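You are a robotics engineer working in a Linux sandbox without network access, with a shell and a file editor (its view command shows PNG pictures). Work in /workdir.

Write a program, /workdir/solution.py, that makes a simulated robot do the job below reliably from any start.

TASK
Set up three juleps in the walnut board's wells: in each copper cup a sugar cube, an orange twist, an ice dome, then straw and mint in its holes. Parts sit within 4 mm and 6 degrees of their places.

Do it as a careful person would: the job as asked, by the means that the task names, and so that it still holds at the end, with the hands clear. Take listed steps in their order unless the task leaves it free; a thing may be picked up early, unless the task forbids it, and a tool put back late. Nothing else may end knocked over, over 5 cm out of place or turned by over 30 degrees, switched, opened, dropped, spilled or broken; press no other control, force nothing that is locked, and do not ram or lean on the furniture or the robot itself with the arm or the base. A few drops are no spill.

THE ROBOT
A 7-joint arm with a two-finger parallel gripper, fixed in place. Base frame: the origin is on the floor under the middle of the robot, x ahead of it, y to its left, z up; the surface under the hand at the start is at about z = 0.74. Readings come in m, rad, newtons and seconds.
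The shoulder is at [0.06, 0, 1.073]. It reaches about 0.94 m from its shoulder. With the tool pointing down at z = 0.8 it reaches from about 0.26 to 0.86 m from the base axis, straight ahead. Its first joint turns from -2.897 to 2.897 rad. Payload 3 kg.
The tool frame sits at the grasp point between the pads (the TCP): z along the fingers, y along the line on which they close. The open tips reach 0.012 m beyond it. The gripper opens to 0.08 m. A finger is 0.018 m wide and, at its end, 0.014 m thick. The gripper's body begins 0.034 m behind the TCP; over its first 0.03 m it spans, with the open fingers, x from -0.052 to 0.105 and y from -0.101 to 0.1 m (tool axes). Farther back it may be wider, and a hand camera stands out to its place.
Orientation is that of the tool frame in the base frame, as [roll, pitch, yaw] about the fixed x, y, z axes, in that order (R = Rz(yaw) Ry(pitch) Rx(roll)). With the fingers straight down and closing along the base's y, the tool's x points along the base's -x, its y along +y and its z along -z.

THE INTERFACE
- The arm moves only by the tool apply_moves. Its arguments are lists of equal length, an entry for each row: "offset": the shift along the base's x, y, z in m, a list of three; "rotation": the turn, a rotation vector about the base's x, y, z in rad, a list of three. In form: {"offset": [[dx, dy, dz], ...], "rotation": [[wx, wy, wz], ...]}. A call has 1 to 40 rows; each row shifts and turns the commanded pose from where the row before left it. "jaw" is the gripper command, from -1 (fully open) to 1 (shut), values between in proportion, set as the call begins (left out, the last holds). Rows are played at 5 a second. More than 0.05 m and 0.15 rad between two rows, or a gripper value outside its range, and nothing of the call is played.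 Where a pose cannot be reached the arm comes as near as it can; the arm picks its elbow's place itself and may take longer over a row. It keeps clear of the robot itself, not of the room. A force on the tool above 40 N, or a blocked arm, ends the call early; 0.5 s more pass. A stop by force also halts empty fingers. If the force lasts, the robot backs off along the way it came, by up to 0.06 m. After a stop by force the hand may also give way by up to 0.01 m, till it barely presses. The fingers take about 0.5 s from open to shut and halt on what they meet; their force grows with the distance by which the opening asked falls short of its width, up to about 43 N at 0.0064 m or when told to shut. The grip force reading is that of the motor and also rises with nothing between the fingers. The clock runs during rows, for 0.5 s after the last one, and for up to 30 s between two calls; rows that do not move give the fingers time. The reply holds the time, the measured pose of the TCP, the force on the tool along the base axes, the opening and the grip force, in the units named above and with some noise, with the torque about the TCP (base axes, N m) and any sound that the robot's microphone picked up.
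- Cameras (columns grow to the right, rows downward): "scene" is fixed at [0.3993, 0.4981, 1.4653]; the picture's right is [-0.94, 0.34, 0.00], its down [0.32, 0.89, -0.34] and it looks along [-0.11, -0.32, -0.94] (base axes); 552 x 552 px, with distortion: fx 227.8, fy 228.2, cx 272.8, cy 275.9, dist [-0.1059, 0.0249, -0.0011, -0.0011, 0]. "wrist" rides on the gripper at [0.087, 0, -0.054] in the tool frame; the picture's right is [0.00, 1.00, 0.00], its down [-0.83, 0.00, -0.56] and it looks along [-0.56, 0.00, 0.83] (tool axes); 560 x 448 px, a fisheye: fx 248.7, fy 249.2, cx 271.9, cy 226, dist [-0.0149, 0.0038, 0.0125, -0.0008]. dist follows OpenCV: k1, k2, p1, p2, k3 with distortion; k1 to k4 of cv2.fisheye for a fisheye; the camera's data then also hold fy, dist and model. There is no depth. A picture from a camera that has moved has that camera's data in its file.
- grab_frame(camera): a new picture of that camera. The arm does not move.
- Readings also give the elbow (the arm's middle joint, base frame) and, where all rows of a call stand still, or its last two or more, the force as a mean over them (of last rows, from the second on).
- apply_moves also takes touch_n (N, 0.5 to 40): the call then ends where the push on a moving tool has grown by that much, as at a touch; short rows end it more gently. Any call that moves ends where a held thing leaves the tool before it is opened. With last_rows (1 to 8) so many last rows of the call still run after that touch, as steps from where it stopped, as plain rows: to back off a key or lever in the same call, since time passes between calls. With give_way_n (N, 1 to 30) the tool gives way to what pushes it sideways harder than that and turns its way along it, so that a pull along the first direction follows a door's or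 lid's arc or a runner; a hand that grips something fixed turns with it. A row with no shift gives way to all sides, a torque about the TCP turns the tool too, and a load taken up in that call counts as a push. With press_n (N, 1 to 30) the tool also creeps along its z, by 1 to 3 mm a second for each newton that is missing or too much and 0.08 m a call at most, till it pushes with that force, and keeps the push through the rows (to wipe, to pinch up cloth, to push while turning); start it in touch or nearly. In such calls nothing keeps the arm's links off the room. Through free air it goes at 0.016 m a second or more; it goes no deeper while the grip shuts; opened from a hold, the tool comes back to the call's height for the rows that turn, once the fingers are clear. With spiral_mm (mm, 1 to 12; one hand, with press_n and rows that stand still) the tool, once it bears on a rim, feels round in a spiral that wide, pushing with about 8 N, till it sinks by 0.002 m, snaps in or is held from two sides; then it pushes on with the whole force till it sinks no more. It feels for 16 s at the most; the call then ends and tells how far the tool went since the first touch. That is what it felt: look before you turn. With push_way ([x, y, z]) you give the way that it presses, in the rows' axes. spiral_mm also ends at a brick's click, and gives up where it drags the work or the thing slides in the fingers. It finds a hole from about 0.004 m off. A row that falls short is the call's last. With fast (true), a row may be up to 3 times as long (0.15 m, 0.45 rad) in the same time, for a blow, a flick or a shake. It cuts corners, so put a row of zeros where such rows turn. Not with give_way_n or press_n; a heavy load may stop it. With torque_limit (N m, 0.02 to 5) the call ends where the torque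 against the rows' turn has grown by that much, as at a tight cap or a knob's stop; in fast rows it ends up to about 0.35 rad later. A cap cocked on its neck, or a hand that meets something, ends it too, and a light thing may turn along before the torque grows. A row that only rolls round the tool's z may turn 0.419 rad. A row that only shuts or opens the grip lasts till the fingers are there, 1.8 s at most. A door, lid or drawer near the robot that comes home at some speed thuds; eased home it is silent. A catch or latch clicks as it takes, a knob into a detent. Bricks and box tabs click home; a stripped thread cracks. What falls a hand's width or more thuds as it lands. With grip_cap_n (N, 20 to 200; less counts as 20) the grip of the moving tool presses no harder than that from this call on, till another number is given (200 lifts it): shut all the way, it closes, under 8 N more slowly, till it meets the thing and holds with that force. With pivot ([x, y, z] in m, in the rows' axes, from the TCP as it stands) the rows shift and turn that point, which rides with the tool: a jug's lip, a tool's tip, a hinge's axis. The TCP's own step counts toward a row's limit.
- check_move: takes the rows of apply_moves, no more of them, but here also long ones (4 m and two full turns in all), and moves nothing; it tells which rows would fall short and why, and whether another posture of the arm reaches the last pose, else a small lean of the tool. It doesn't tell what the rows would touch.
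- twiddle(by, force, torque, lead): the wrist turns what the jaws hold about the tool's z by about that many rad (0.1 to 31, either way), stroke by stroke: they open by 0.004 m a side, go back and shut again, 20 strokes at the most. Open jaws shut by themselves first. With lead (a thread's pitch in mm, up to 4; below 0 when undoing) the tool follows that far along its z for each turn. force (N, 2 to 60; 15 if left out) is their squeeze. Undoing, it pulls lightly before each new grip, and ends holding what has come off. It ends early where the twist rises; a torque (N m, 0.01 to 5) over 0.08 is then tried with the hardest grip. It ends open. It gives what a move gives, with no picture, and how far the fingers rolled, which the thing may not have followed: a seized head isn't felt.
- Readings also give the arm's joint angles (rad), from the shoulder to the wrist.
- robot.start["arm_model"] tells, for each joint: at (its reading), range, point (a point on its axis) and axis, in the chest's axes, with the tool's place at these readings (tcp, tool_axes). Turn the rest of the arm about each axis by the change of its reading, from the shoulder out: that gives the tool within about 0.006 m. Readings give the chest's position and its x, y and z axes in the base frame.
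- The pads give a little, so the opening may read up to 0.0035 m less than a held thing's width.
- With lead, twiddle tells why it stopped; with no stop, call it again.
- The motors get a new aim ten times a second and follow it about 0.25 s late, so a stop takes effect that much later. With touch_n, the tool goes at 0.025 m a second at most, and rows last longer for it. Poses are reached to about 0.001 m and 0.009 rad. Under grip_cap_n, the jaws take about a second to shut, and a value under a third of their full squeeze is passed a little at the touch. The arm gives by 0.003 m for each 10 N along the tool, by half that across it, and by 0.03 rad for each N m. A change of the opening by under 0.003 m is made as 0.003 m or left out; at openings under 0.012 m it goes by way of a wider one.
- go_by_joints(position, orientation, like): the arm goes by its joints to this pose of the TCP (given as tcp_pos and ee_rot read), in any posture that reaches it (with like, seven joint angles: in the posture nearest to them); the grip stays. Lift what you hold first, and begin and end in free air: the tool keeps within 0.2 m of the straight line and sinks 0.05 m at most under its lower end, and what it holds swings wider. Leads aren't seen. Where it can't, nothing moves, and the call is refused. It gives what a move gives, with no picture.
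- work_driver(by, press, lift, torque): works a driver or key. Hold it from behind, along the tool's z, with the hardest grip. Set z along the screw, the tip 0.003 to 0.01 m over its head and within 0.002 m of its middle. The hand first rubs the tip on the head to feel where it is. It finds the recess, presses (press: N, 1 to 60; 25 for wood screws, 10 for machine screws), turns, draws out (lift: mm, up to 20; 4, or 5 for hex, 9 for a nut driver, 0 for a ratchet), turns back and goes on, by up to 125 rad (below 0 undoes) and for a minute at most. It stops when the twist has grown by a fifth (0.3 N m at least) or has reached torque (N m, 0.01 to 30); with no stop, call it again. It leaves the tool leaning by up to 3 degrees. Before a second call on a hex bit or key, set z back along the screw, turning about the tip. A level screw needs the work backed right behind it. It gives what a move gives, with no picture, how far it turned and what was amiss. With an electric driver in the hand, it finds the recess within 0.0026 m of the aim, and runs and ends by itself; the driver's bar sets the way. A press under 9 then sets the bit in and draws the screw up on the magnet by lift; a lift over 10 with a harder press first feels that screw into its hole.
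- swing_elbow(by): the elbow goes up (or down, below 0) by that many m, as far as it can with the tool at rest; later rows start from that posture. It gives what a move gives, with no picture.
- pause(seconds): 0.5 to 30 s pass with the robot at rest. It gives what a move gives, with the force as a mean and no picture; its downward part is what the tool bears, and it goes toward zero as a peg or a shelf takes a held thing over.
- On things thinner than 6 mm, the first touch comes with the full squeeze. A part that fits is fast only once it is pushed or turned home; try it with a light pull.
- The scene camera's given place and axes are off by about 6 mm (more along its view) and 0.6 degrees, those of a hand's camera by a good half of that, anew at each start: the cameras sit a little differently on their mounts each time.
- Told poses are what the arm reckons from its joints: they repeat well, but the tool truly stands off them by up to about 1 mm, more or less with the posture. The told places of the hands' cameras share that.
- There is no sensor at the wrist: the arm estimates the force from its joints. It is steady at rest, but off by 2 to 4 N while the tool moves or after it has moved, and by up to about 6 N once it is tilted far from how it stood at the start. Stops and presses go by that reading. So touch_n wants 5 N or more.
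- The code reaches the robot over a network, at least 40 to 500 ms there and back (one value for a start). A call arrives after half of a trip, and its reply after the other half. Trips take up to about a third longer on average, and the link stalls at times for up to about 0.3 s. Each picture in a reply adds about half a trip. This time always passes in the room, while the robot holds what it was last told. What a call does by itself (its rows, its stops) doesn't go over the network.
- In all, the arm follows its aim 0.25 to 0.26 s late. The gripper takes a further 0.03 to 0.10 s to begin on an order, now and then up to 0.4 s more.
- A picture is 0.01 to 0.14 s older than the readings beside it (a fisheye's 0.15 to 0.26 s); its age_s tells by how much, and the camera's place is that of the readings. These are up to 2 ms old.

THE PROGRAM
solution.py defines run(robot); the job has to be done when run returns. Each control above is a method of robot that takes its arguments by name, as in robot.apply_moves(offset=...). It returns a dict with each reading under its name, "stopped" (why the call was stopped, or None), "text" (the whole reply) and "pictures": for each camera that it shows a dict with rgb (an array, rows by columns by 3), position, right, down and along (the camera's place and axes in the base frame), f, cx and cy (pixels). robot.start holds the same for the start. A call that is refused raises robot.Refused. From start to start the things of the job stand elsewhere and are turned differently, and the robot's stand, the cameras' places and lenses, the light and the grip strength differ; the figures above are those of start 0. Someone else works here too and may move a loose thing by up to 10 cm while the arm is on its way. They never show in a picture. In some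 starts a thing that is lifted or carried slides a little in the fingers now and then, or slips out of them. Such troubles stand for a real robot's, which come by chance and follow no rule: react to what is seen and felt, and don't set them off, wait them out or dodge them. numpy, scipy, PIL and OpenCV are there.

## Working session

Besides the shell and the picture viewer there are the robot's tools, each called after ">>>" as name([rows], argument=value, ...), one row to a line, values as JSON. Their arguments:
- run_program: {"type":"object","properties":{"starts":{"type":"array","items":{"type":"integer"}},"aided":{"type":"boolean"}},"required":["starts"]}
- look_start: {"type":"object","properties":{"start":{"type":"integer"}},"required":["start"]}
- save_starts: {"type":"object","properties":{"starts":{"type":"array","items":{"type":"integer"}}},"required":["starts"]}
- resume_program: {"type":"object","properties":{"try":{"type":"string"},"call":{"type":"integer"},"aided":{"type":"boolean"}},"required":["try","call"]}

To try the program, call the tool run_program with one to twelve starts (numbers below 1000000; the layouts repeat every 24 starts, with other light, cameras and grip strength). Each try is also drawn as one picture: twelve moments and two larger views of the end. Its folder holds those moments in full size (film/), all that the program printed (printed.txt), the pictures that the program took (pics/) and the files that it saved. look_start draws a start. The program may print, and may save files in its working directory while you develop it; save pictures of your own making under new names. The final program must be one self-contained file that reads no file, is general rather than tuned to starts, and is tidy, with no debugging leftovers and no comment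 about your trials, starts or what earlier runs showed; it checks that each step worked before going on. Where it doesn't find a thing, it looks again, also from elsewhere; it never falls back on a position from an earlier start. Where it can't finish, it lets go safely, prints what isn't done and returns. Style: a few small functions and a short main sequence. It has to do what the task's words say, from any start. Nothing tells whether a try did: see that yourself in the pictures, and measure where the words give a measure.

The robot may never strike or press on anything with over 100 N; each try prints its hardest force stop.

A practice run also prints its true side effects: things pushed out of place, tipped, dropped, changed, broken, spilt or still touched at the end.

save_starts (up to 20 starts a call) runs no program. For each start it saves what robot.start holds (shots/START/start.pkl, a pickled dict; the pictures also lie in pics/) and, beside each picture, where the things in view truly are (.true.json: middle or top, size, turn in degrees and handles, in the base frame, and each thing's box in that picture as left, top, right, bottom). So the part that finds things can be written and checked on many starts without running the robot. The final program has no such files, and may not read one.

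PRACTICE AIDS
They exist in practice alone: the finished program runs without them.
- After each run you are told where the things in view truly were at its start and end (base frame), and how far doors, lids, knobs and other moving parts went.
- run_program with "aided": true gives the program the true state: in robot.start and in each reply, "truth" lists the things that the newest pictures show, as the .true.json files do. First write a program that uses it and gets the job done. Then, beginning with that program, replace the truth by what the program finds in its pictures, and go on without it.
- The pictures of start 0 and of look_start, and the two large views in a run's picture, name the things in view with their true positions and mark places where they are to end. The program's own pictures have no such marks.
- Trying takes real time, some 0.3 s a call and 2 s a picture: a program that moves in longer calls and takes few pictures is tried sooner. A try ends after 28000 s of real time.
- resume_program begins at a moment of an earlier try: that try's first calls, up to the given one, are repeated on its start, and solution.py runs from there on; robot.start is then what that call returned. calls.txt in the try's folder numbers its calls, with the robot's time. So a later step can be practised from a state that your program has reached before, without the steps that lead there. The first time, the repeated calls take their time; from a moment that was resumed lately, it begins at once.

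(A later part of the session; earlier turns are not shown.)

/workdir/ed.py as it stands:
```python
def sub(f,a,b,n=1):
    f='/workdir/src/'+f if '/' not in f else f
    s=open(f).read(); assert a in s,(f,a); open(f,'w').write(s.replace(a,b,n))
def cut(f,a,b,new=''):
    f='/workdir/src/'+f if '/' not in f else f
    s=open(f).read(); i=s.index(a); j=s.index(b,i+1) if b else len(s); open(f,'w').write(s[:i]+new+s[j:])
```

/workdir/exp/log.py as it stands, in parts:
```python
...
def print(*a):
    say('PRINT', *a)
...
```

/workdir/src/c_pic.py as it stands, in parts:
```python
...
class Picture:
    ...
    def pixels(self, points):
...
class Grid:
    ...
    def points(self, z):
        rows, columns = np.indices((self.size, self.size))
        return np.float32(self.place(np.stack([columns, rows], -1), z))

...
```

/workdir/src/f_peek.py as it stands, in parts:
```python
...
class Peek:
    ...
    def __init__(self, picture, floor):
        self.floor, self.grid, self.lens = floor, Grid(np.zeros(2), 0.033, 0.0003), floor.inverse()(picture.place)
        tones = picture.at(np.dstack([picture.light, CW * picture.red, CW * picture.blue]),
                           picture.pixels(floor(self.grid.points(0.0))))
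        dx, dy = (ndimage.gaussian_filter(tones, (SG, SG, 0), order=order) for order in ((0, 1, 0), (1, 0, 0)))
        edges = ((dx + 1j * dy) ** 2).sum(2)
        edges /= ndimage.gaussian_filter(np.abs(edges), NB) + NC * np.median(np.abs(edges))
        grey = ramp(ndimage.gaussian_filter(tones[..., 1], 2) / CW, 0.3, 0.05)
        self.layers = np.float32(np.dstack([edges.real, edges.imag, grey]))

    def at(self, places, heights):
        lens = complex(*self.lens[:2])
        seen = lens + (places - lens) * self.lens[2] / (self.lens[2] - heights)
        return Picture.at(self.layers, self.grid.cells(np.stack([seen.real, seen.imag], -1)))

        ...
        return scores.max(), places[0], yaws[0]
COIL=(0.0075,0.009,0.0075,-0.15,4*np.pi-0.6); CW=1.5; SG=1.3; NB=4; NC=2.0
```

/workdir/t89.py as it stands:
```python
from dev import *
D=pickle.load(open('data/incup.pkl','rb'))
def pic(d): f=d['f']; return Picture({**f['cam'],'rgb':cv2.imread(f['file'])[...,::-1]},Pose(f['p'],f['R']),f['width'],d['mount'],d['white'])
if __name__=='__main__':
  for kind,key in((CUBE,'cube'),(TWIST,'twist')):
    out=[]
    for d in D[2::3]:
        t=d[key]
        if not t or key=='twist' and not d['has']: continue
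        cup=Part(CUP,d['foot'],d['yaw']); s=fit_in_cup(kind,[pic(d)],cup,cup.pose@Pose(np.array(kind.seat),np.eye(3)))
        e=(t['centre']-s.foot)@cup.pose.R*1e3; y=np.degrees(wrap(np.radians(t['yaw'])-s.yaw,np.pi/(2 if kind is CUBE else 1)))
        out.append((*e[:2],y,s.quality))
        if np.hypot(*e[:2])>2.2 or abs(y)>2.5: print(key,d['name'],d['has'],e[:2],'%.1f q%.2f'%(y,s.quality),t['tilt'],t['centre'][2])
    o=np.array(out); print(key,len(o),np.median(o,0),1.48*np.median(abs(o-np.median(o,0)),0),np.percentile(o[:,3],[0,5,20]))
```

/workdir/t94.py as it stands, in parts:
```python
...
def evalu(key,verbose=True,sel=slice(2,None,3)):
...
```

View /workdir/v/a.png

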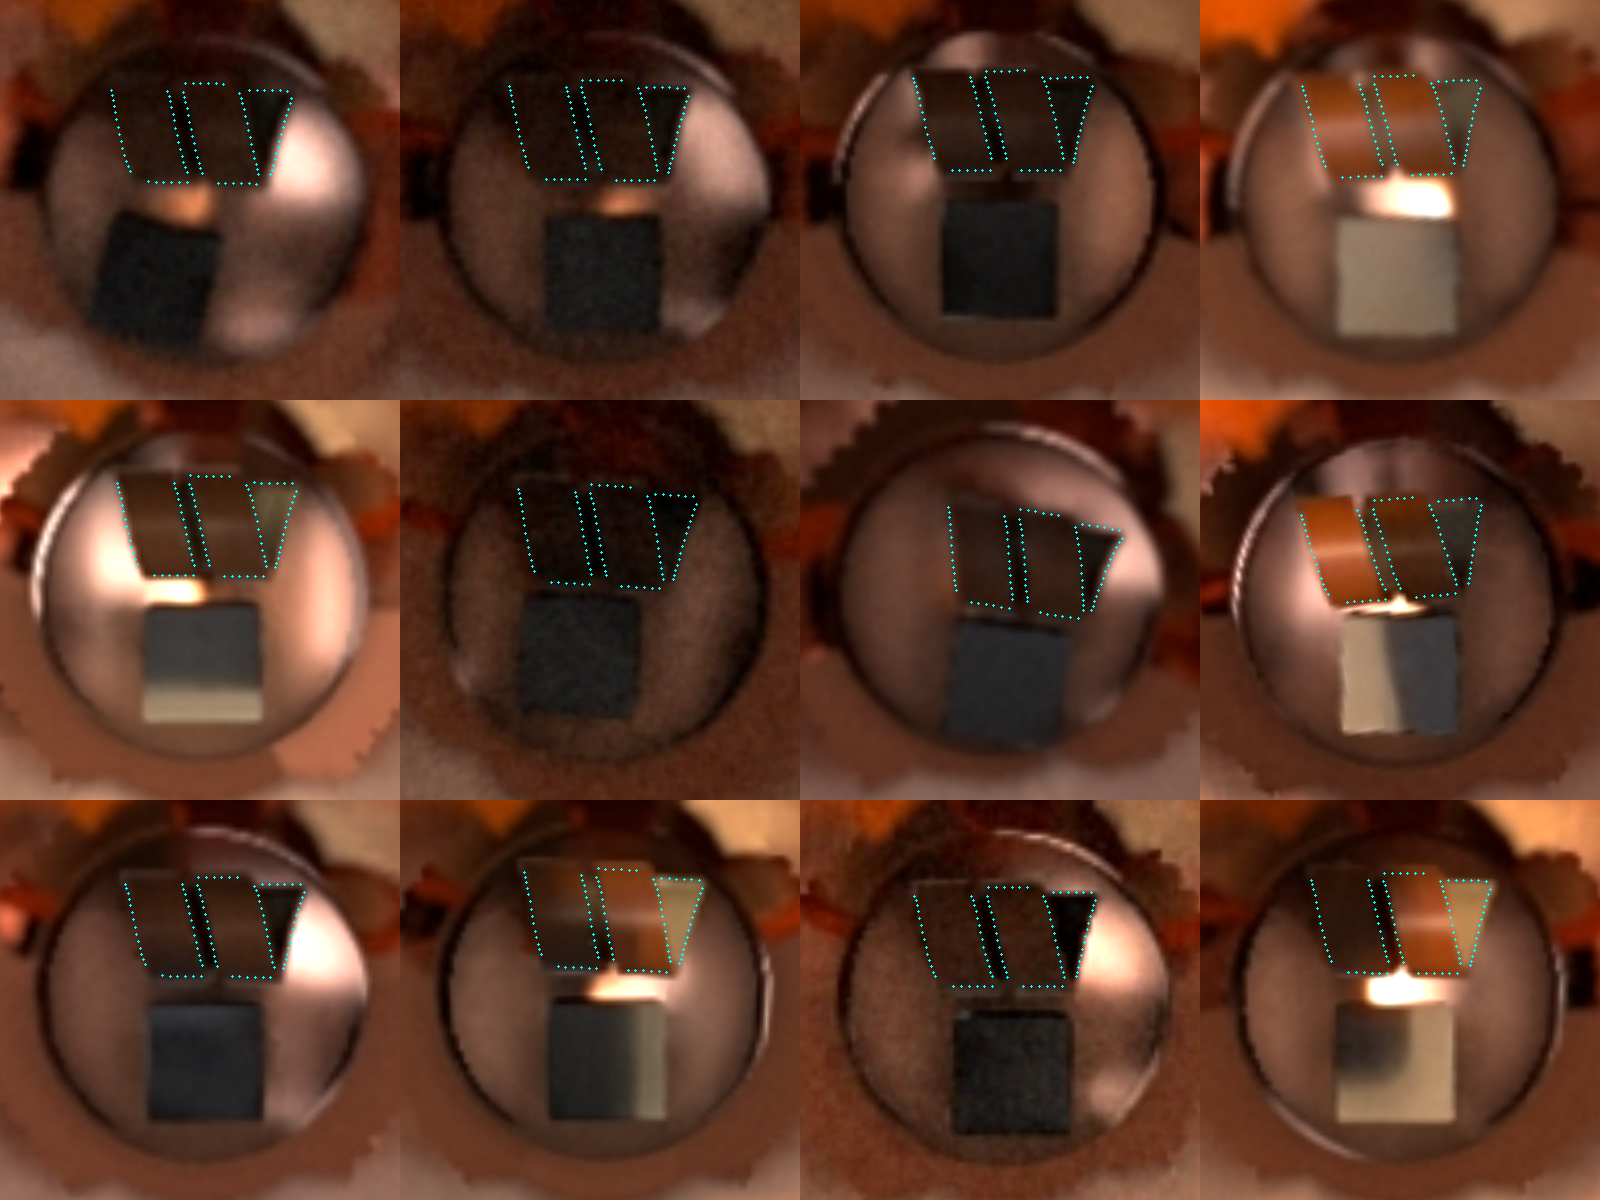

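```bash
cd /workdir && python3 - <<'EOF'
from ed import *
sub('src/f_peek.py','''        tones = picture.at(np.dstack([picture.light, CW * picture.red, CW * picture.blue]),
                           picture.pixels(floor(self.grid.points(0.0))))
''','''        pixels = picture.pixels(floor(self.grid.points(0.0)))
        tones = cv2.remap(np.float32(picture.rgb), pixels, None, cv2.INTER_CUBIC).clip(0) ** GM @ [[1 / 3, CW, 0], [1 / 3, -CW, -CW], [1 / 3, 0, CW]]
''')
sub('src/f_peek.py',"ndimage.gaussian_filter(tones[..., 1], 2) / CW","ndimage.gaussian_filter(picture.at(picture.red, pixels), 2)")
sub('src/f_peek.py',"COIL=(0.0075,0.009,0.0075,-0.15,4*np.pi-0.6); CW=1.5;","COIL=(0.0072,0.00925,0.0074,-0.1,12.1); GM=1.0; CW=1.0;")
EOF
cat > t96.py <<'EOF'
from t94 import *
import dev
base=dict(GM=1.0,CW=1.0,SG=1.3,NB=4,NC=2.0)
for ch in eval(sys.argv[1]):
    for k,v in {**base,**ch}.items(): setattr(dev,k,v)
    print(ch); evalu('cube',False,slice(2,None,6)); evalu('twist',False)
EOF
python3 t96.py "[{},dict(GM=0.5),dict(CW=2),dict(SG=0.9),dict(SG=1.8)]" > o0 & python3 t96.py "[dict(NB=2.5),dict(NB=7),dict(NC=0.7),dict(NC=5),dict(GM=1.6)]" > o1; wait; cat o0 o1
```

```text
{}
cube 58 [ 0.14 -0.45  0.1   1.65] [0.42 0.64 0.81 0.1 ] [1.37 1.47 1.54] bad 4 rms yaw 1.34
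twist 49 [ 0.05 -0.21 -0.19  0.93] [0.46 0.72 1.22 0.12] [0.55 0.67 0.78] bad 1 rms yaw 1.27
{'GM': 0.5}
cube 58 [ 0.15 -0.37  0.06  1.68] [0.44 0.59 0.72 0.11] [1.44 1.49 1.57] bad 7 rms yaw 1.49
twist 49 [ 0.11 -0.23 -0.12  0.94] [0.43 0.66 1.28 0.11] [0.57 0.71 0.79] bad 2 rms yaw 1.31
{'CW': 2}
cube 58 [ 0.1  -0.43  0.22  1.66] [0.44 0.54 0.75 0.11] [1.42 1.48 1.58] bad 4 rms yaw 1.22
twist 49 [ 0.04 -0.18 -0.42  0.93] [0.49 0.63 1.15 0.12] [0.58 0.66 0.81] bad 2 rms yaw 1.16
{'SG': 0.9}
cube 58 [ 0.1  -0.46  0.06  1.68] [0.45 0.58 0.85 0.14] [1.39 1.45 1.55] bad 5 rms yaw 1.35
twist 49 [ 0.1  -0.12 -0.05  0.96] [0.47 0.63 1.1  0.13] [0.55 0.66 0.78] bad 3 rms yaw 1.22
{'SG': 1.8}
cube 58 [ 0.15 -0.41  0.17  1.59] [0.42 0.57 0.81 0.1 ] [1.31 1.43 1.49] bad 4 rms yaw 1.39
twist 49 [ 0.05 -0.08 -0.29  0.88] [0.46 0.71 1.37 0.1 ] [0.55 0.66 0.75] bad 4 rms yaw 1.41
{'NB': 2.5}
cube 58 [ 0.15 -0.45  0.14  1.54] [0.42 0.62 0.72 0.08] [1.31 1.38 1.45] bad 5 rms yaw 1.30
twist 49 [ 0.05 -0.2  -0.29  0.87] [0.46 0.75 1.43 0.09] [0.53 0.64 0.74] bad 2 rms yaw 1.40
{'NB': 7}
cube 58 [ 0.12 -0.44  0.07  1.8 ] [0.42 0.55 0.85 0.16] [1.43 1.57 1.67] bad 5 rms yaw 1.38
twist 49 [ 0.02 -0.2  -0.25  1.  ] [0.45 0.7  1.24 0.13] [0.58 0.72 0.82] bad 1 rms yaw 1.23
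{'NC': 0.7}
cube 58 [ 0.15 -0.44  0.12  1.77] [0.44 0.63 0.82 0.09] [1.53 1.59 1.67] bad 5 rms yaw 1.32
twist 49 [-0.01 -0.21 -0.22  1.  ] [0.53 0.73 1.38 0.11] [0.63 0.74 0.87] bad 2 rms yaw 1.23
{'NC': 5}
cube 58 [ 0.12 -0.44  0.06  1.49] [0.43 0.55 0.75 0.12] [1.2  1.29 1.36] bad 5 rms yaw 1.38
twist 49 [ 0.05 -0.21 -0.13  0.81] [0.46 0.71 1.18 0.12] [0.49 0.57 0.67] bad 1 rms yaw 1.23
{'GM': 1.6}
cube 58 [ 0.12 -0.49 -0.    1.55] [0.42 0.6  0.79 0.12] [1.23 1.34 1.42] bad 5 rms yaw 1.37
twist 49 [ 0.   -0.08 -0.05  0.84] [0.58 0.6  1.64 0.1 ] [0.5  0.57 0.67] bad 6 rms yaw 1.73
```

```bash
cd /workdir && cat src/f_stick.py src/g_room.py; cat t60.py t85.py
```

```text
# ------------------------------------------------------------------ finding straws and stalks

def leaf(picture):
    return ramp(np.minimum(-1.5 * picture.red - 0.6 * picture.blue, -0.9 * picture.blue + 0.05), 0.08, 0.32)


def soot(picture):
    return ramp(picture.light, -0.5, -1.15) * ramp(picture.red, 0.3, 0.15)


def thin(layer):
    """What is left of a layer without its broad patches."""
    return cv2.morphologyEx(layer, cv2.MORPH_TOPHAT, cv2.getStructuringElement(cv2.MORPH_ELLIPSE, (19, 19)))


def agreed_points(pictures, layers, middle, reach):
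    """Points in the room on which the marked pixels of several pictures agree."""
    rng, cloud, levels = np.random.default_rng(0), [], COUNTER + np.arange(0.001, 0.14, 0.002)
    wide = [cv2.dilate(layer, np.ones((2, 2))) for layer in layers]
    for picture, layer in zip(pictures, layers):
        smooth = cv2.GaussianBlur(layer, (0, 0), 1.5)
        crest = (smooth >= cv2.dilate(smooth, np.ones((1, 3)))) | (smooth >= cv2.dilate(smooth, np.ones((3, 1))))
        pixels = np.argwhere(crest & (layer > 0.5) & (picture.free > 0))[:, ::-1]
        if len(pixels):
            ground = picture.on_level(pixels, COUNTER + 0.03)
            pixels = pixels[np.maximum(np.abs(ground - middle)[:, :2].max(1) - reach,
                                       np.linalg.norm(ground - picture.place, axis=1) - 0.5) < 0.03]
        if len(pixels):
            pixels = rng.permutation(pixels)[:700]
            rays = picture.rays(pixels)[:, None]
            points = picture.place + rays * (levels[:, None] - picture.place[2]) / rays[..., 2:]
            others = [k for k, other in enumerate(pictures) if other is not picture]
            support = blend([pictures[k] for k in others], [wide[k] for k in others], points)
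            cloud.append(points[np.arange(len(points)), support.argmax(1)][support.max(1) > 0.45])
    return np.vstack(cloud + [np.zeros((0, 3))])


def straight_runs(cloud, most=8):
    """Stretches of a stick's length that a cloud covers well, as their middle and direction."""
    rng, runs, cloud = np.random.default_rng(0), [], thinned(cloud, 0.002)
    while len(cloud) > 10 and len(runs) < most:
        best = (0, None)
        for a in cloud[rng.integers(len(cloud), size=150)]:
            near = cloud[np.linalg.norm(cloud - a, axis=1) < 0.1] - a
            ways = unit(rng.permutation(near[np.linalg.norm(near, axis=1) > 0.03])[:30])
            along = ways @ near.T
            close = (near ** 2).sum(1) - along ** 2 < 0.0025 ** 2
            for k in np.argsort(-close.sum(1))[:6]:
                covered = len(np.unique(np.round(along[k, close[k]] / 0.004)))
                if covered > best[0]:
                    best = (covered, near[close[k]] + a)
        if best[0] < 9:
            break
        middle = best[1].mean(0)
        way = np.linalg.svd(best[1] - middle, full_matrices=False)[2][0]
        runs.append((middle, way))
        along = (cloud - middle) @ way
        cloud = cloud[(np.linalg.norm(cloud - middle - np.outer(along, way), axis=1) > 0.007) | (abs(along) > 0.1)]
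    return runs


def fit_line(pictures, layers, start, end, radius):
    """Fits a stretch of a stick to the stripes that it makes in the pictures; tells the share that was met."""
    share = 0.0
    for reach in (0.005, 0.003):
        way, steps = unit(end - start), np.linspace(0, 1, 24)[:, None]
        points, span, marks = start + steps * (end - start), np.arange(-40, 41) * (reach + 2 * radius) / 40, []
        stripe = np.where(np.abs(span) < radius, 1.0, -1.0)[np.abs(span) < 2 * radius]
        for picture, layer in zip(pictures, layers):
            across = unit(np.cross(way, points - picture.place))
            pixels, weight = picture.view_of(points[:, None] + span[:, None] * across[:, None])
            slant = np.linalg.norm(np.cross(way, unit(points - picture.place)), axis=1)
            match = ndimage.correlate1d(picture.at(layer, pixels), 2 * stripe / len(stripe), mode="nearest")
            match[:, np.abs(span) > reach] = -1.0
            crest = np.maximum(match - 0.7 * match.max(1, keepdims=True), 0.0) + 1e-9
            spot = points + across * (crest @ span / crest.sum(1))[:, None]
            normal = unit(np.cross(way, spot - picture.place))
            marks.append(np.c_[steps, normal, (normal * spot).sum(1), weight.min(1) * slant ** 2, match.max(1)])
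        marks = np.vstack(marks)
        step, normal, level = marks[:, :1], marks[:, 1:4], marks[:, 4]
        weight, clear = marks[:, 5] / (marks[:, 5].max() + 1e-9), ramp(marks[:, 6], 0.15, 0.45)
        rows = np.c_[(1 - step) * normal, step * normal]
        ends = prior = np.r_[start, end]
        for _ in range(8):
            gap = (rows @ ends - level) / 0.0006
            trust = weight * clear / (1 + gap ** 2)
            ends = prior + np.linalg.solve((rows.T * trust) @ rows + 0.01 * np.eye(6), (rows.T * trust) @ (level - rows @ prior))
        start, end = ends[:3], ends[3:]
        share = (weight * clear * (np.abs(gap) < 2)).sum() / (weight.sum() + 1e-9)
    return start, end, share


def line_end(pictures, layers, guess, way, reach):
    """Where a stripe that runs along way stops, near the guess, and how sharply."""
    span = np.arange(-reach, reach, 0.0004)
    profile = blend(pictures, layers, guess + np.outer(span, way))
    drop = -ndimage.gaussian_filter1d(profile, 5.0, order=1, mode="nearest")
    return guess + span[drop.argmax()] * way, drop.max() * 12.5


def fit_mint(pictures, middle, way):
    """The stalk whose stem runs through middle."""
    layers, span = [leaf(p) for p in pictures], np.arange(-0.11, 0.11, 0.002)
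    line = middle + np.outer(span, way)
    green = [ramp(-1.5 * p.red - 0.6 * p.blue, 0.12, 0.3) for p in pictures]
    bulk = ndimage.gaussian_filter1d(blend(pictures, green, line[:, None] + ring_round(way, 0.007)).mean(1), 2.5)
    core, options = blend(pictures, layers, line), []
    for side in (1, -1):
        behind = side * (span[:, None] - span)
        stem = (behind > 0.015) & (behind < CROWN)
        score = np.minimum(bulk, 0.6) + 0.2 * bulk + (stem * (core - bulk)).sum(1) / 47
        options.append((score.max(), side, score.argmax()))
    _, side, at = max(options)
    low, high, share = fit_line(pictures, layers, line[at] - 0.1 * side * way, line[at] - 0.022 * side * way, STEM_RADIUS)
    way = unit(high - low)
    foot, sharp = line_end(pictures, layers, low - 0.011 * way, -way, 0.008)
    if sharp < 0.3:
        foot = low + (0.1 - CROWN) * way
    grounded = min(foot[2], (foot + CROWN * way)[2] - 0.012) < COUNTER + 0.03
    return Part(MINT, foot, bearing(way), way, quality=share * (bulk[at] > 0.3) * grounded)


def find_mint(pictures, middle, reach):
    cloud = agreed_points(pictures, [thin(leaf(p)) for p in pictures], middle, reach + 0.06)
    return sure([fit_mint(pictures, *run) for run in straight_runs(cloud)], 0.42)


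def fit_straw(pictures, middle, way):
    """The straw that runs through middle, measured from its upper end."""
    layers, way = [soot(p) for p in pictures], way * np.sign(way[2] + 1e-9)
    low, high, _ = fit_line(pictures, layers, middle - 0.025 * way, middle + 0.025 * way, STRAW_RADIUS)
    way = unit(high - low)
    line = (low + high) / 2 + np.outer(np.arange(-0.02, 0.11, 0.002), way)
    stripe = blend(pictures, layers, line) - blend(pictures, layers, line[:, None] + ring_round(way, 0.009)).mean(1)
    top = line[np.argmax(np.cumsum(stripe - 0.25))]
    low, high, share = fit_line(pictures, layers, top - 0.08 * way, top - 0.008 * way, STRAW_RADIUS)
    way = unit(high - low)
    top, _ = line_end(pictures, layers, high + 0.008 * way, way, 0.012)
    foot = top - STICK * way
    if way[2] > 0.95 and abs(foot[2] - COUNTER - 0.012) < 0.014:
        return Part(STRAW, foot + (COUNTER + 0.006 - foot[2]) * way, way=way, quality=share)
    return Part(STRAW, foot, way=way, quality=0.0)


def find_straws(pictures, middle, reach):
    cloud = agreed_points(pictures, [thin(soot(p)) for p in pictures], middle, reach)
    return sure([fit_straw(pictures, *run) for run in straight_runs(cloud[cloud[:, 2] > COUNTER + 0.04], 12)], 0.6)


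def stain(kind, picture):
    return leaf(picture) if kind is MINT else soot(picture)


def fit_planted(kind, pictures, seat):
    """The straw or stalk that stands in a dome's hole."""
    layers = [stain(kind, picture) for picture in pictures]
    rises = np.linspace(0.006, 0.034 if kind is MINT else 0.062, 8)[:, None]
    trials = np.stack(np.meshgrid(*[np.linspace(-1, 1, count) for count in (7, 7, 1, 13, 13, 1)]), -1).reshape(-1, 1, 6)
    lines = seat + HOLE_DEPTH * UP + trials[..., :3] * [0.0045, 0.0045, 0] + rises * (UP + trials[..., 3:] * [0.16, 0.16, 0])
    line = lines[blend(pictures, [cv2.GaussianBlur(layer, (0, 0), 2) for layer in layers], lines).mean(1).argmax()]
    low, high, share = fit_line(pictures, layers, line[0], line[-1], kind.outline[0][1])
    way = unit(high - low)
    return Part(kind, low + way * (seat[2] - low[2]) / way[2], way=way, quality=share)


def fit_held(picture, kind, pose):
    """The straw or stalk that hangs from the fingers about at this pose, measured by its free end."""
    layers, radius = [stain(kind, picture)], kind.outline[0][1]
    length = pose.inverse()(picture.tool.p)[2]
    low, high, share = fit_line([picture], layers, pose(0.008 * UP), pose((length - 0.03) * UP), radius)
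    way = unit(high - low)
    end, sharp = line_end([picture], layers, low - 0.008 * way, -way, 0.025)
    lens = picture.place + radius * unit(np.cross(way, np.cross(end - picture.place, way)))
    top, ray = high + 0.03 * way - lens, unit(end - picture.place)
    foot = lens + ray * (ray @ top + np.sqrt(max((ray @ top) ** 2 - top @ top + length ** 2, 0.0)))
    return hung(kind, pose, foot, lens + top, share * (sharp > 0.3))


def still_shows(picture, part):
    """Tells whether a picture from just over a part shows it where it is thought to be."""
    kind = part.kind
    if kind in (STRAW, MINT):
        line = part.pose(np.outer(np.linspace(0.06, 0.115, 12), UP))
        return blend([picture], [cv2.dilate(stain(kind, picture), np.ones((7, 7)))], line).mean() > 0.5
    if part.way[2] < 0.9:
        return True
    seen, least = {CUP: lambda: (fit_cup([picture], part.pose(CUP_HEIGHT * UP)), 0.55),
                   DOME: lambda: (fit_dome([picture], part.pose(HOLE_HEIGHT * UP), part.yaw), 0.6),
                   CUBE: lambda: (fit_cube([picture], part.pose(CUBE_SIDE * UP)), 0.6),
                   TWIST: lambda: (fit_twist([picture], part.pose(TWIST_TOP * UP)), 0.35)}[kind]()
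    return seen.quality > least and apart(seen.foot, part.foot) < 0.004


FINDERS = {BOARD.name: find_boards, CUP.name: find_cups, CUBE.name: find_cubes, TWIST.name: find_twists,
           DOME.name: find_domes, STRAW.name: find_straws, MINT.name: find_mint}


def find(kind, pictures, middle, reach, **where):
    """The things of a kind that the pictures show within reach of a place, the best seen first."""
    return [part for part in FINDERS[kind.name](pictures, middle, reach, **where) if apart(part.middle, middle) < reach]


# ------------------------------------------------------------------ what stands on the counter

class Pair:
    """The heights that two pictures, taken side by side from one level, show by stereo."""
    CELL, LEVEL, RANGE = 0.0013, COUNTER - 0.012, 128

    def __init__(self, a, b):
        self.lens, base = a.place, apart(a.place, b.place)
        along = heading(bearing(b.place - a.place))
        self.axes = self.CELL * np.array([np.cross(UP, along), along])
        self.corner = at_height(a.place, self.LEVEL) - np.array([277, 231 + self.RANGE]) @ self.axes
        rows, columns = np.indices((554, 540 + self.RANGE), np.int16)
        plane = np.dstack([rows, columns]) @ np.float32(self.axes) + np.float32(self.corner)
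        spots = [picture.pixels(plane) for picture in (a, b)]
        lift = np.uint8(np.clip(110 * np.sqrt(np.arange(256) / 50), 0, 255))
        left, right = (lift[picture.at(picture.rgb, at)] for picture, at in zip((a, b), spots))
        matcher = cv2.StereoSGBM_create(0, self.RANGE, 5, P1=300, P2=2400, disp12MaxDiff=1, uniquenessRatio=10,
                                        speckleWindowSize=60, speckleRange=2, mode=cv2.STEREO_SGBM_MODE_SGBM_3WAY)
        shift = np.float32(matcher.compute(left, right)) / 16
        free = [cv2.erode(p.at(p.free, at), np.ones((7, 7))) > 0 for p, at in zip((a, b), spots)]
        known = (shift > 0) & free[0] & free[1][rows, np.clip(columns - np.int16(shift), 0, columns)]
        points = plane + (np.float32(self.lens) - plane) * (shift / (float(base / self.CELL) + shift))[..., None]
        self.rise = np.float16(np.where(known, points[..., 2] - COUNTER, np.nan))
        raised = points[..., 2] > COUNTER + 0.012
        self.points = thinned(np.vstack([points[::2, ::2][(known & raised)[::2, ::2]],
                                         points[::12, ::12][(known & ~raised)[::12, ::12]]]), 0.003)

    def gap(self, points):
        """How far below the points the surface is seen, along the lines of sight; nan where unknown."""
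        spot = self.lens + (points - self.lens) * ((self.LEVEL - self.lens[2]) / (points[:, 2:] - self.lens[2]))
        cells = np.round(self.axes @ (spot - self.corner).T / self.CELL ** 2)
        return points[:, 2] - COUNTER - ndimage.map_coordinates(np.float32(self.rise), cells, order=0, cval=np.nan)


def surfaces(pictures):
    """Points on the counter and on what stands there, where the stereo pairs of a row of pictures agree."""
    pairs = [Pair(a, b) for a, b in zip(pictures, pictures[1:])
             if 0.03 < apart(a.place, b.place) < 0.12 and abs(a.place[2] - b.place[2]) < 0.004]
    kept = []
    for points in np.array_split(thinned(np.vstack([pair.points for pair in pairs]), 0.003), 8):
        gaps = np.array([pair.gap(points) for pair in pairs])
        agree, through = (np.abs(gaps) < 0.005).sum(0), (gaps > 0.012).sum(0)
        kept.append(points[(agree >= 3) & (agree > 0.8 * through)])
    return np.vstack(kept)


def plain_marble(pictures, middle):
    """A map of where the counter shows bright and without colour."""
    return blend(pictures, (ramp(p.light, -0.75, -0.45) * ramp(np.hypot(p.red, p.blue), 0.2, 0.12) for p in pictures),
                 Grid(middle, Relief.REACH, 0.004).points(COUNTER))


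def hand_skin(width):
    """Points on the fingers, the gripper's body, the camera and the wrist, in the tool frame."""
    boxes = [([-0.021, -0.102, -0.044], [0.021, 0.102, -0.034], 0.005),
             ([-0.032, -0.104, -0.1], [0.032, 0.104, -0.042], 0.006),
             ([-0.052, -0.021, -0.085], [0.11, 0.021, -0.041], 0.006)]
    for side in (-1, 1):
        for back, front, thick in ((0.002, FINGERTIP, 0.015), (-0.01, 0.002, 0.02), (-0.034, -0.01, 0.026)):
            boxes.append(([-PAD[0], side * width / 2, back], [PAD[0], side * (width / 2 + thick), front], 0.004))
    wrist = [radius * circle(40) - back * UP for back, radius in zip(np.arange(0.1, 0.3, 0.01), [0.047] * 5 + [0.062] * 15)]
    return np.vstack([box_skin(*box) for box in boxes] + wrist)


def tray_rim(parts, margin, height):
    """Points on the rim of the low tray in which these parts lie."""
    if len(parts) < 2:
        return np.zeros((0, 3))
    middle, size, angle = cv2.minAreaRect(np.float32([part.foot[:2] for part in parts]))
    half = np.r_[np.divide(size, 2) + margin, 0.0]
    points = box_skin(-half, half, 0.0015)
    points = points[(np.abs(points) > half - 0.005)[:, :2].any(1)]
    return Pose(at_height(middle, COUNTER + height), turn(np.radians(angle) * UP))(points)


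class Relief:
    """The height of everything on the counter, to keep the hand and its load clear of it."""
    REACH = 0.8
    MARGINS = (0.0, 0.003, 0.006, 0.010, 0.016)
    FINES = (12.0, 3.0, 1.2, 0.5, 0.2)

    def __init__(self, points, plain, parts, middle, far):
        self.grid = Grid(middle, self.REACH, 0.002)
        self.counter = cv2.morphologyEx(self.drawn(points), cv2.MORPH_CLOSE, self.disc(0.02)) > 0
        self.counter &= cv2.resize(plain, self.counter.shape) > 0.5
        own = cv2.dilate(self.drawn(np.vstack([part.pose(skin(part.kind)) for part in parts])), self.disc(0.011))
        small, domes = ([part for part in parts if part.kind in kinds] for kinds in ((CUBE, TWIST), (DOME,)))
        self.dish_rim = self.drawn(tray_rim(small, 0.028, 0.009))
        self.rims = np.maximum(self.dish_rim, self.drawn(tray_rim(domes, 0.039, 0.012)))
        dish = cv2.dilate(self.drawn(np.reshape([part.pose(0.025 * UP) for part in small], (-1, 3))), self.disc(0.05))
        self.taken = (dish > 0) | (own > COUNTER + 0.06)
        points = points[points[:, 2] > np.maximum(np.maximum(own + 0.015, dish), COUNTER + 0.018)[self.cells(points)]]
        area = self.patch_area(points)
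        cards = points[((points - middle) @ far > 0.15) & (points[:, 2] > COUNTER + 0.045) & (area > 0.002)][::3]
        self.fixed = cv2.dilate(self.drawn(points[area > 0.00012]), np.ones((2, 2)))
        self.fixed = np.clip(cv2.medianBlur(self.fixed, 5), self.fixed - 0.005, self.fixed)
        for rise in np.arange(0, 0.22, 0.005):  # the tops of the leaning cards lie too near the camera for stereo
            higher = cards + rise * (UP + np.tan(np.radians(30)) * far)
            self.fixed = np.maximum(self.fixed, cv2.dilate(self.drawn(higher[higher[:, 2] < 1.01]), np.ones((2, 2))))
        block = [part.pose(0.036 * UP) for part in parts if part.kind in (STRAW, MINT) and part.way[2] > 0.99]
        self.fixed = np.maximum(self.fixed, cv2.dilate(self.drawn(np.reshape(block, (-1, 3))), self.disc(0.012)))
        self.stand(parts)

    def patch_area(self, points):
        """The area of the connected patch that each point belongs to. Tiny patches are noise."""
        patches = cv2.morphologyEx(np.uint8(self.drawn(points) > 0), cv2.MORPH_CLOSE, np.ones((3, 3)))
        labels = cv2.connectedComponents(patches)[1]
        return np.bincount(labels.ravel())[labels[self.cells(points)]] * self.grid.cell ** 2

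    def disc(self, radius):
        size = 2 * int(np.ceil(radius / self.grid.cell)) + 1
        return cv2.getStructuringElement(cv2.MORPH_ELLIPSE, (size, size))

    def cells(self, points):
        cells = np.clip(np.round(self.grid.cells(points)).astype(int), 0, self.grid.size - 1)
        return cells[..., 1], cells[..., 0]

    def drawn(self, points):
        image = np.zeros((self.grid.size, self.grid.size), np.float32)
        np.maximum.at(image, self.cells(points), points[:, 2].astype(np.float32))
        return image

    def stand(self, parts):
        """Takes these parts as standing among the fixed things."""
        heights = np.maximum(self.fixed, self.drawn(np.vstack([part.pose(skin(part.kind)) for part in parts])))
        self.ceilings = [cv2.dilate(heights, self.disc(margin)) + margin for margin in self.MARGINS]
        return self

    def fine(self, points):
        """A cost that grows as the points come near to anything, or to what stands above them."""
        if points[:, 2].min() < COUNTER + 0.001:
            return np.inf
        cells = self.cells(points)
        depths = [(ceiling[cells] - points[:, 2]).max() for ceiling in self.ceilings]
        return (sum(fine * (0.3 + 0.7 * ramp(depth, 0, 0.015)) for fine, depth in zip(self.FINES, depths) if depth > 0)
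                + 2 * ramp((self.rims[cells] - points[:, 2]).max(), 0.002, 0.006))

    def open_spots(self):
        """Places on the bare counter, those with the most room round them first."""
        def room(blocked):
            return cv2.distanceTransform(np.uint8(~blocked), cv2.DIST_L2, 5) * self.grid.cell

        level = np.minimum(room(~self.counter), room(self.taken | (self.ceilings[0] > 0)))
        return self.grid.peaks(np.minimum(level, 0.09) + 0.2 * np.minimum(room(self.ceilings[0] > COUNTER + 0.04), 0.2)
                               + 0.01 * level, 0.06, 0.02, COUNTER, most=60)

    def headroom(self, points):
        """How far the points have to be raised to pass over everything."""
        return (np.maximum(self.ceilings[-1][self.cells(points)], COUNTER + 0.03) - points[:, 2]).max()
from dev import *
class Fake: pass
def setup(s):
    d,parts=scene(s); o,n=d['o'],d['n']; h=Fake(); h.joints=Kinematics(d['start']); h.load=None
    c=Counter(h,o,n); c.board=parts[0].face(n-np.pi/2); c.loose=[p.face(n-np.pi/2) if p.kind in(CUBE,TWIST,DOME) else p for p in parts[1:] if p.kind is not BOARD]
    h.relief=Relief(d['points'],d['plain'],c.things(),o,heading(n)); c.planner=Planner(h.joints,h.relief)
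    return c
def put(c,p,kind,w): p.pose=c.seat(kind,w); c.loose.remove(p); c.placed[w][kind]=p; c.refresh()
if __name__=='__main__':
  for s in ALL[int(sys.argv[1])::2]:
    c=setup(s); t=time.time(); txt=''
    for kind in KINDS[1:]:
        txt+=' '+kind.name.split()[-1][:2].upper()
        for w in (2,1,0):
            seat=c.seat(kind,w); L=[p for p in c.loose if p.kind is kind]
            if not L: txt+=' -'; continue
            cost,g,spin,p=min([(*c.plan(p,seat,c.host(kind,w)),p) for p in L],key=lambda x:x[0])
            if kind is MINT and cost>3.5:
                cc,p=min([(c.choose(crown_grasps(p),p)[0],p) for p in L],key=lambda x:x[0]); txt+=' [%.1f/%.1f]'%(cost,cc)
            else: txt+=' %.1f'%cost
            put(c,p,kind,w)
    print('%2d'%(s%24),txt,flush=True)
from dev import *
rng=np.random.default_rng(0)
def sim(kind,z,a,s,e,c,mu=0.6):
    corners=FOOTPRINTS[kind.name][0]; n=int(abs(e-s)/0.0001)+1
    for t in s+(e-s)*np.arange(n+1)/n:
        p=(t-z)*np.exp(-1j*a); ed=np.roll(corners,-1)-corners
        u=np.clip(((p-corners)/ed).real,0,1); q=corners+u*ed; k=np.abs(p-q).argmin(); d=abs(p-q[k])
        if d<STRAW_RADIUS:
            nrm=(q[k]-p)/d; v=(e-s)/abs(e-s)*np.exp(-1j*a); arm=q[k]
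            rate=(arm.conjugate()*v).imag/(c*c+abs(arm)**2); f=v-1j*rate*arm
            f=nrm*np.exp(1j*np.clip(np.angle(f/nrm),-np.arctan(mu),np.arctan(mu))); w=(arm.conjugate()*f).imag/c/c
            k2=(STRAW_RADIUS-d)/max(((f+1j*w*arm)/nrm).real,0.2); z+=k2*f*np.exp(1j*a); a+=k2*w
        cs=z+np.exp(1j*a)*corners; m=np.abs(cs).argmax()
        if abs(cs[m])>CUP_INSIDE: z-=(abs(cs[m])-CUP_INSIDE)*cs[m]/abs(cs[m])
    return z,a
nz=lambda s:s*(rng.normal()+1j*rng.normal())
print(strokes(CUBE).shape,strokes(TWIST).shape)
for kind,goal,others in ((CUBE,-0.009j,[]),(TWIST,0.0095j,[FOOTPRINTS[CUBE.name][0]-0.009j])):
  for c in (0.006,0.0106):
    out=[];t0=time.time();np_=0
    for k in range(14):
        while True:
            z,a=(nz(0.009),rng.uniform(-.8,.8)) if kind is CUBE else (goal+nz(0.003),rng.uniform(-.3,.3))
            cs=z+np.exp(1j*a)*FOOTPRINTS[kind.name][0]
            if np.abs(cs).max()<CUP_INSIDE and all(outside(o,cs).min()>0 and outside(cs,o).min()>0 for o in others): break
        for n in range(25):
            zs,as_=z+nz(0.0003),a+rng.normal()*0.015
            if max(abs(zs-goal)/0.004,abs(wrap(as_,2*np.pi/kind.turns))/np.radians(6))<0.6: break
            g,s,e=best_stroke(kind,zs,as_,goal,0,others); np_+=1
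            if s is None: break
            b=nz(0.0004); z,a=sim(kind,z,a,s+b+nz(0.0003),e+b+nz(0.0004),c)
        out.append('%d(%.1f %.0f)'%(n,abs(z-goal)*1e3,np.degrees(wrap(a,2*np.pi/kind.turns))))
    print(kind.name,c,' '.join(out),'%.2fs'%((time.time()-t0)/np_))
```

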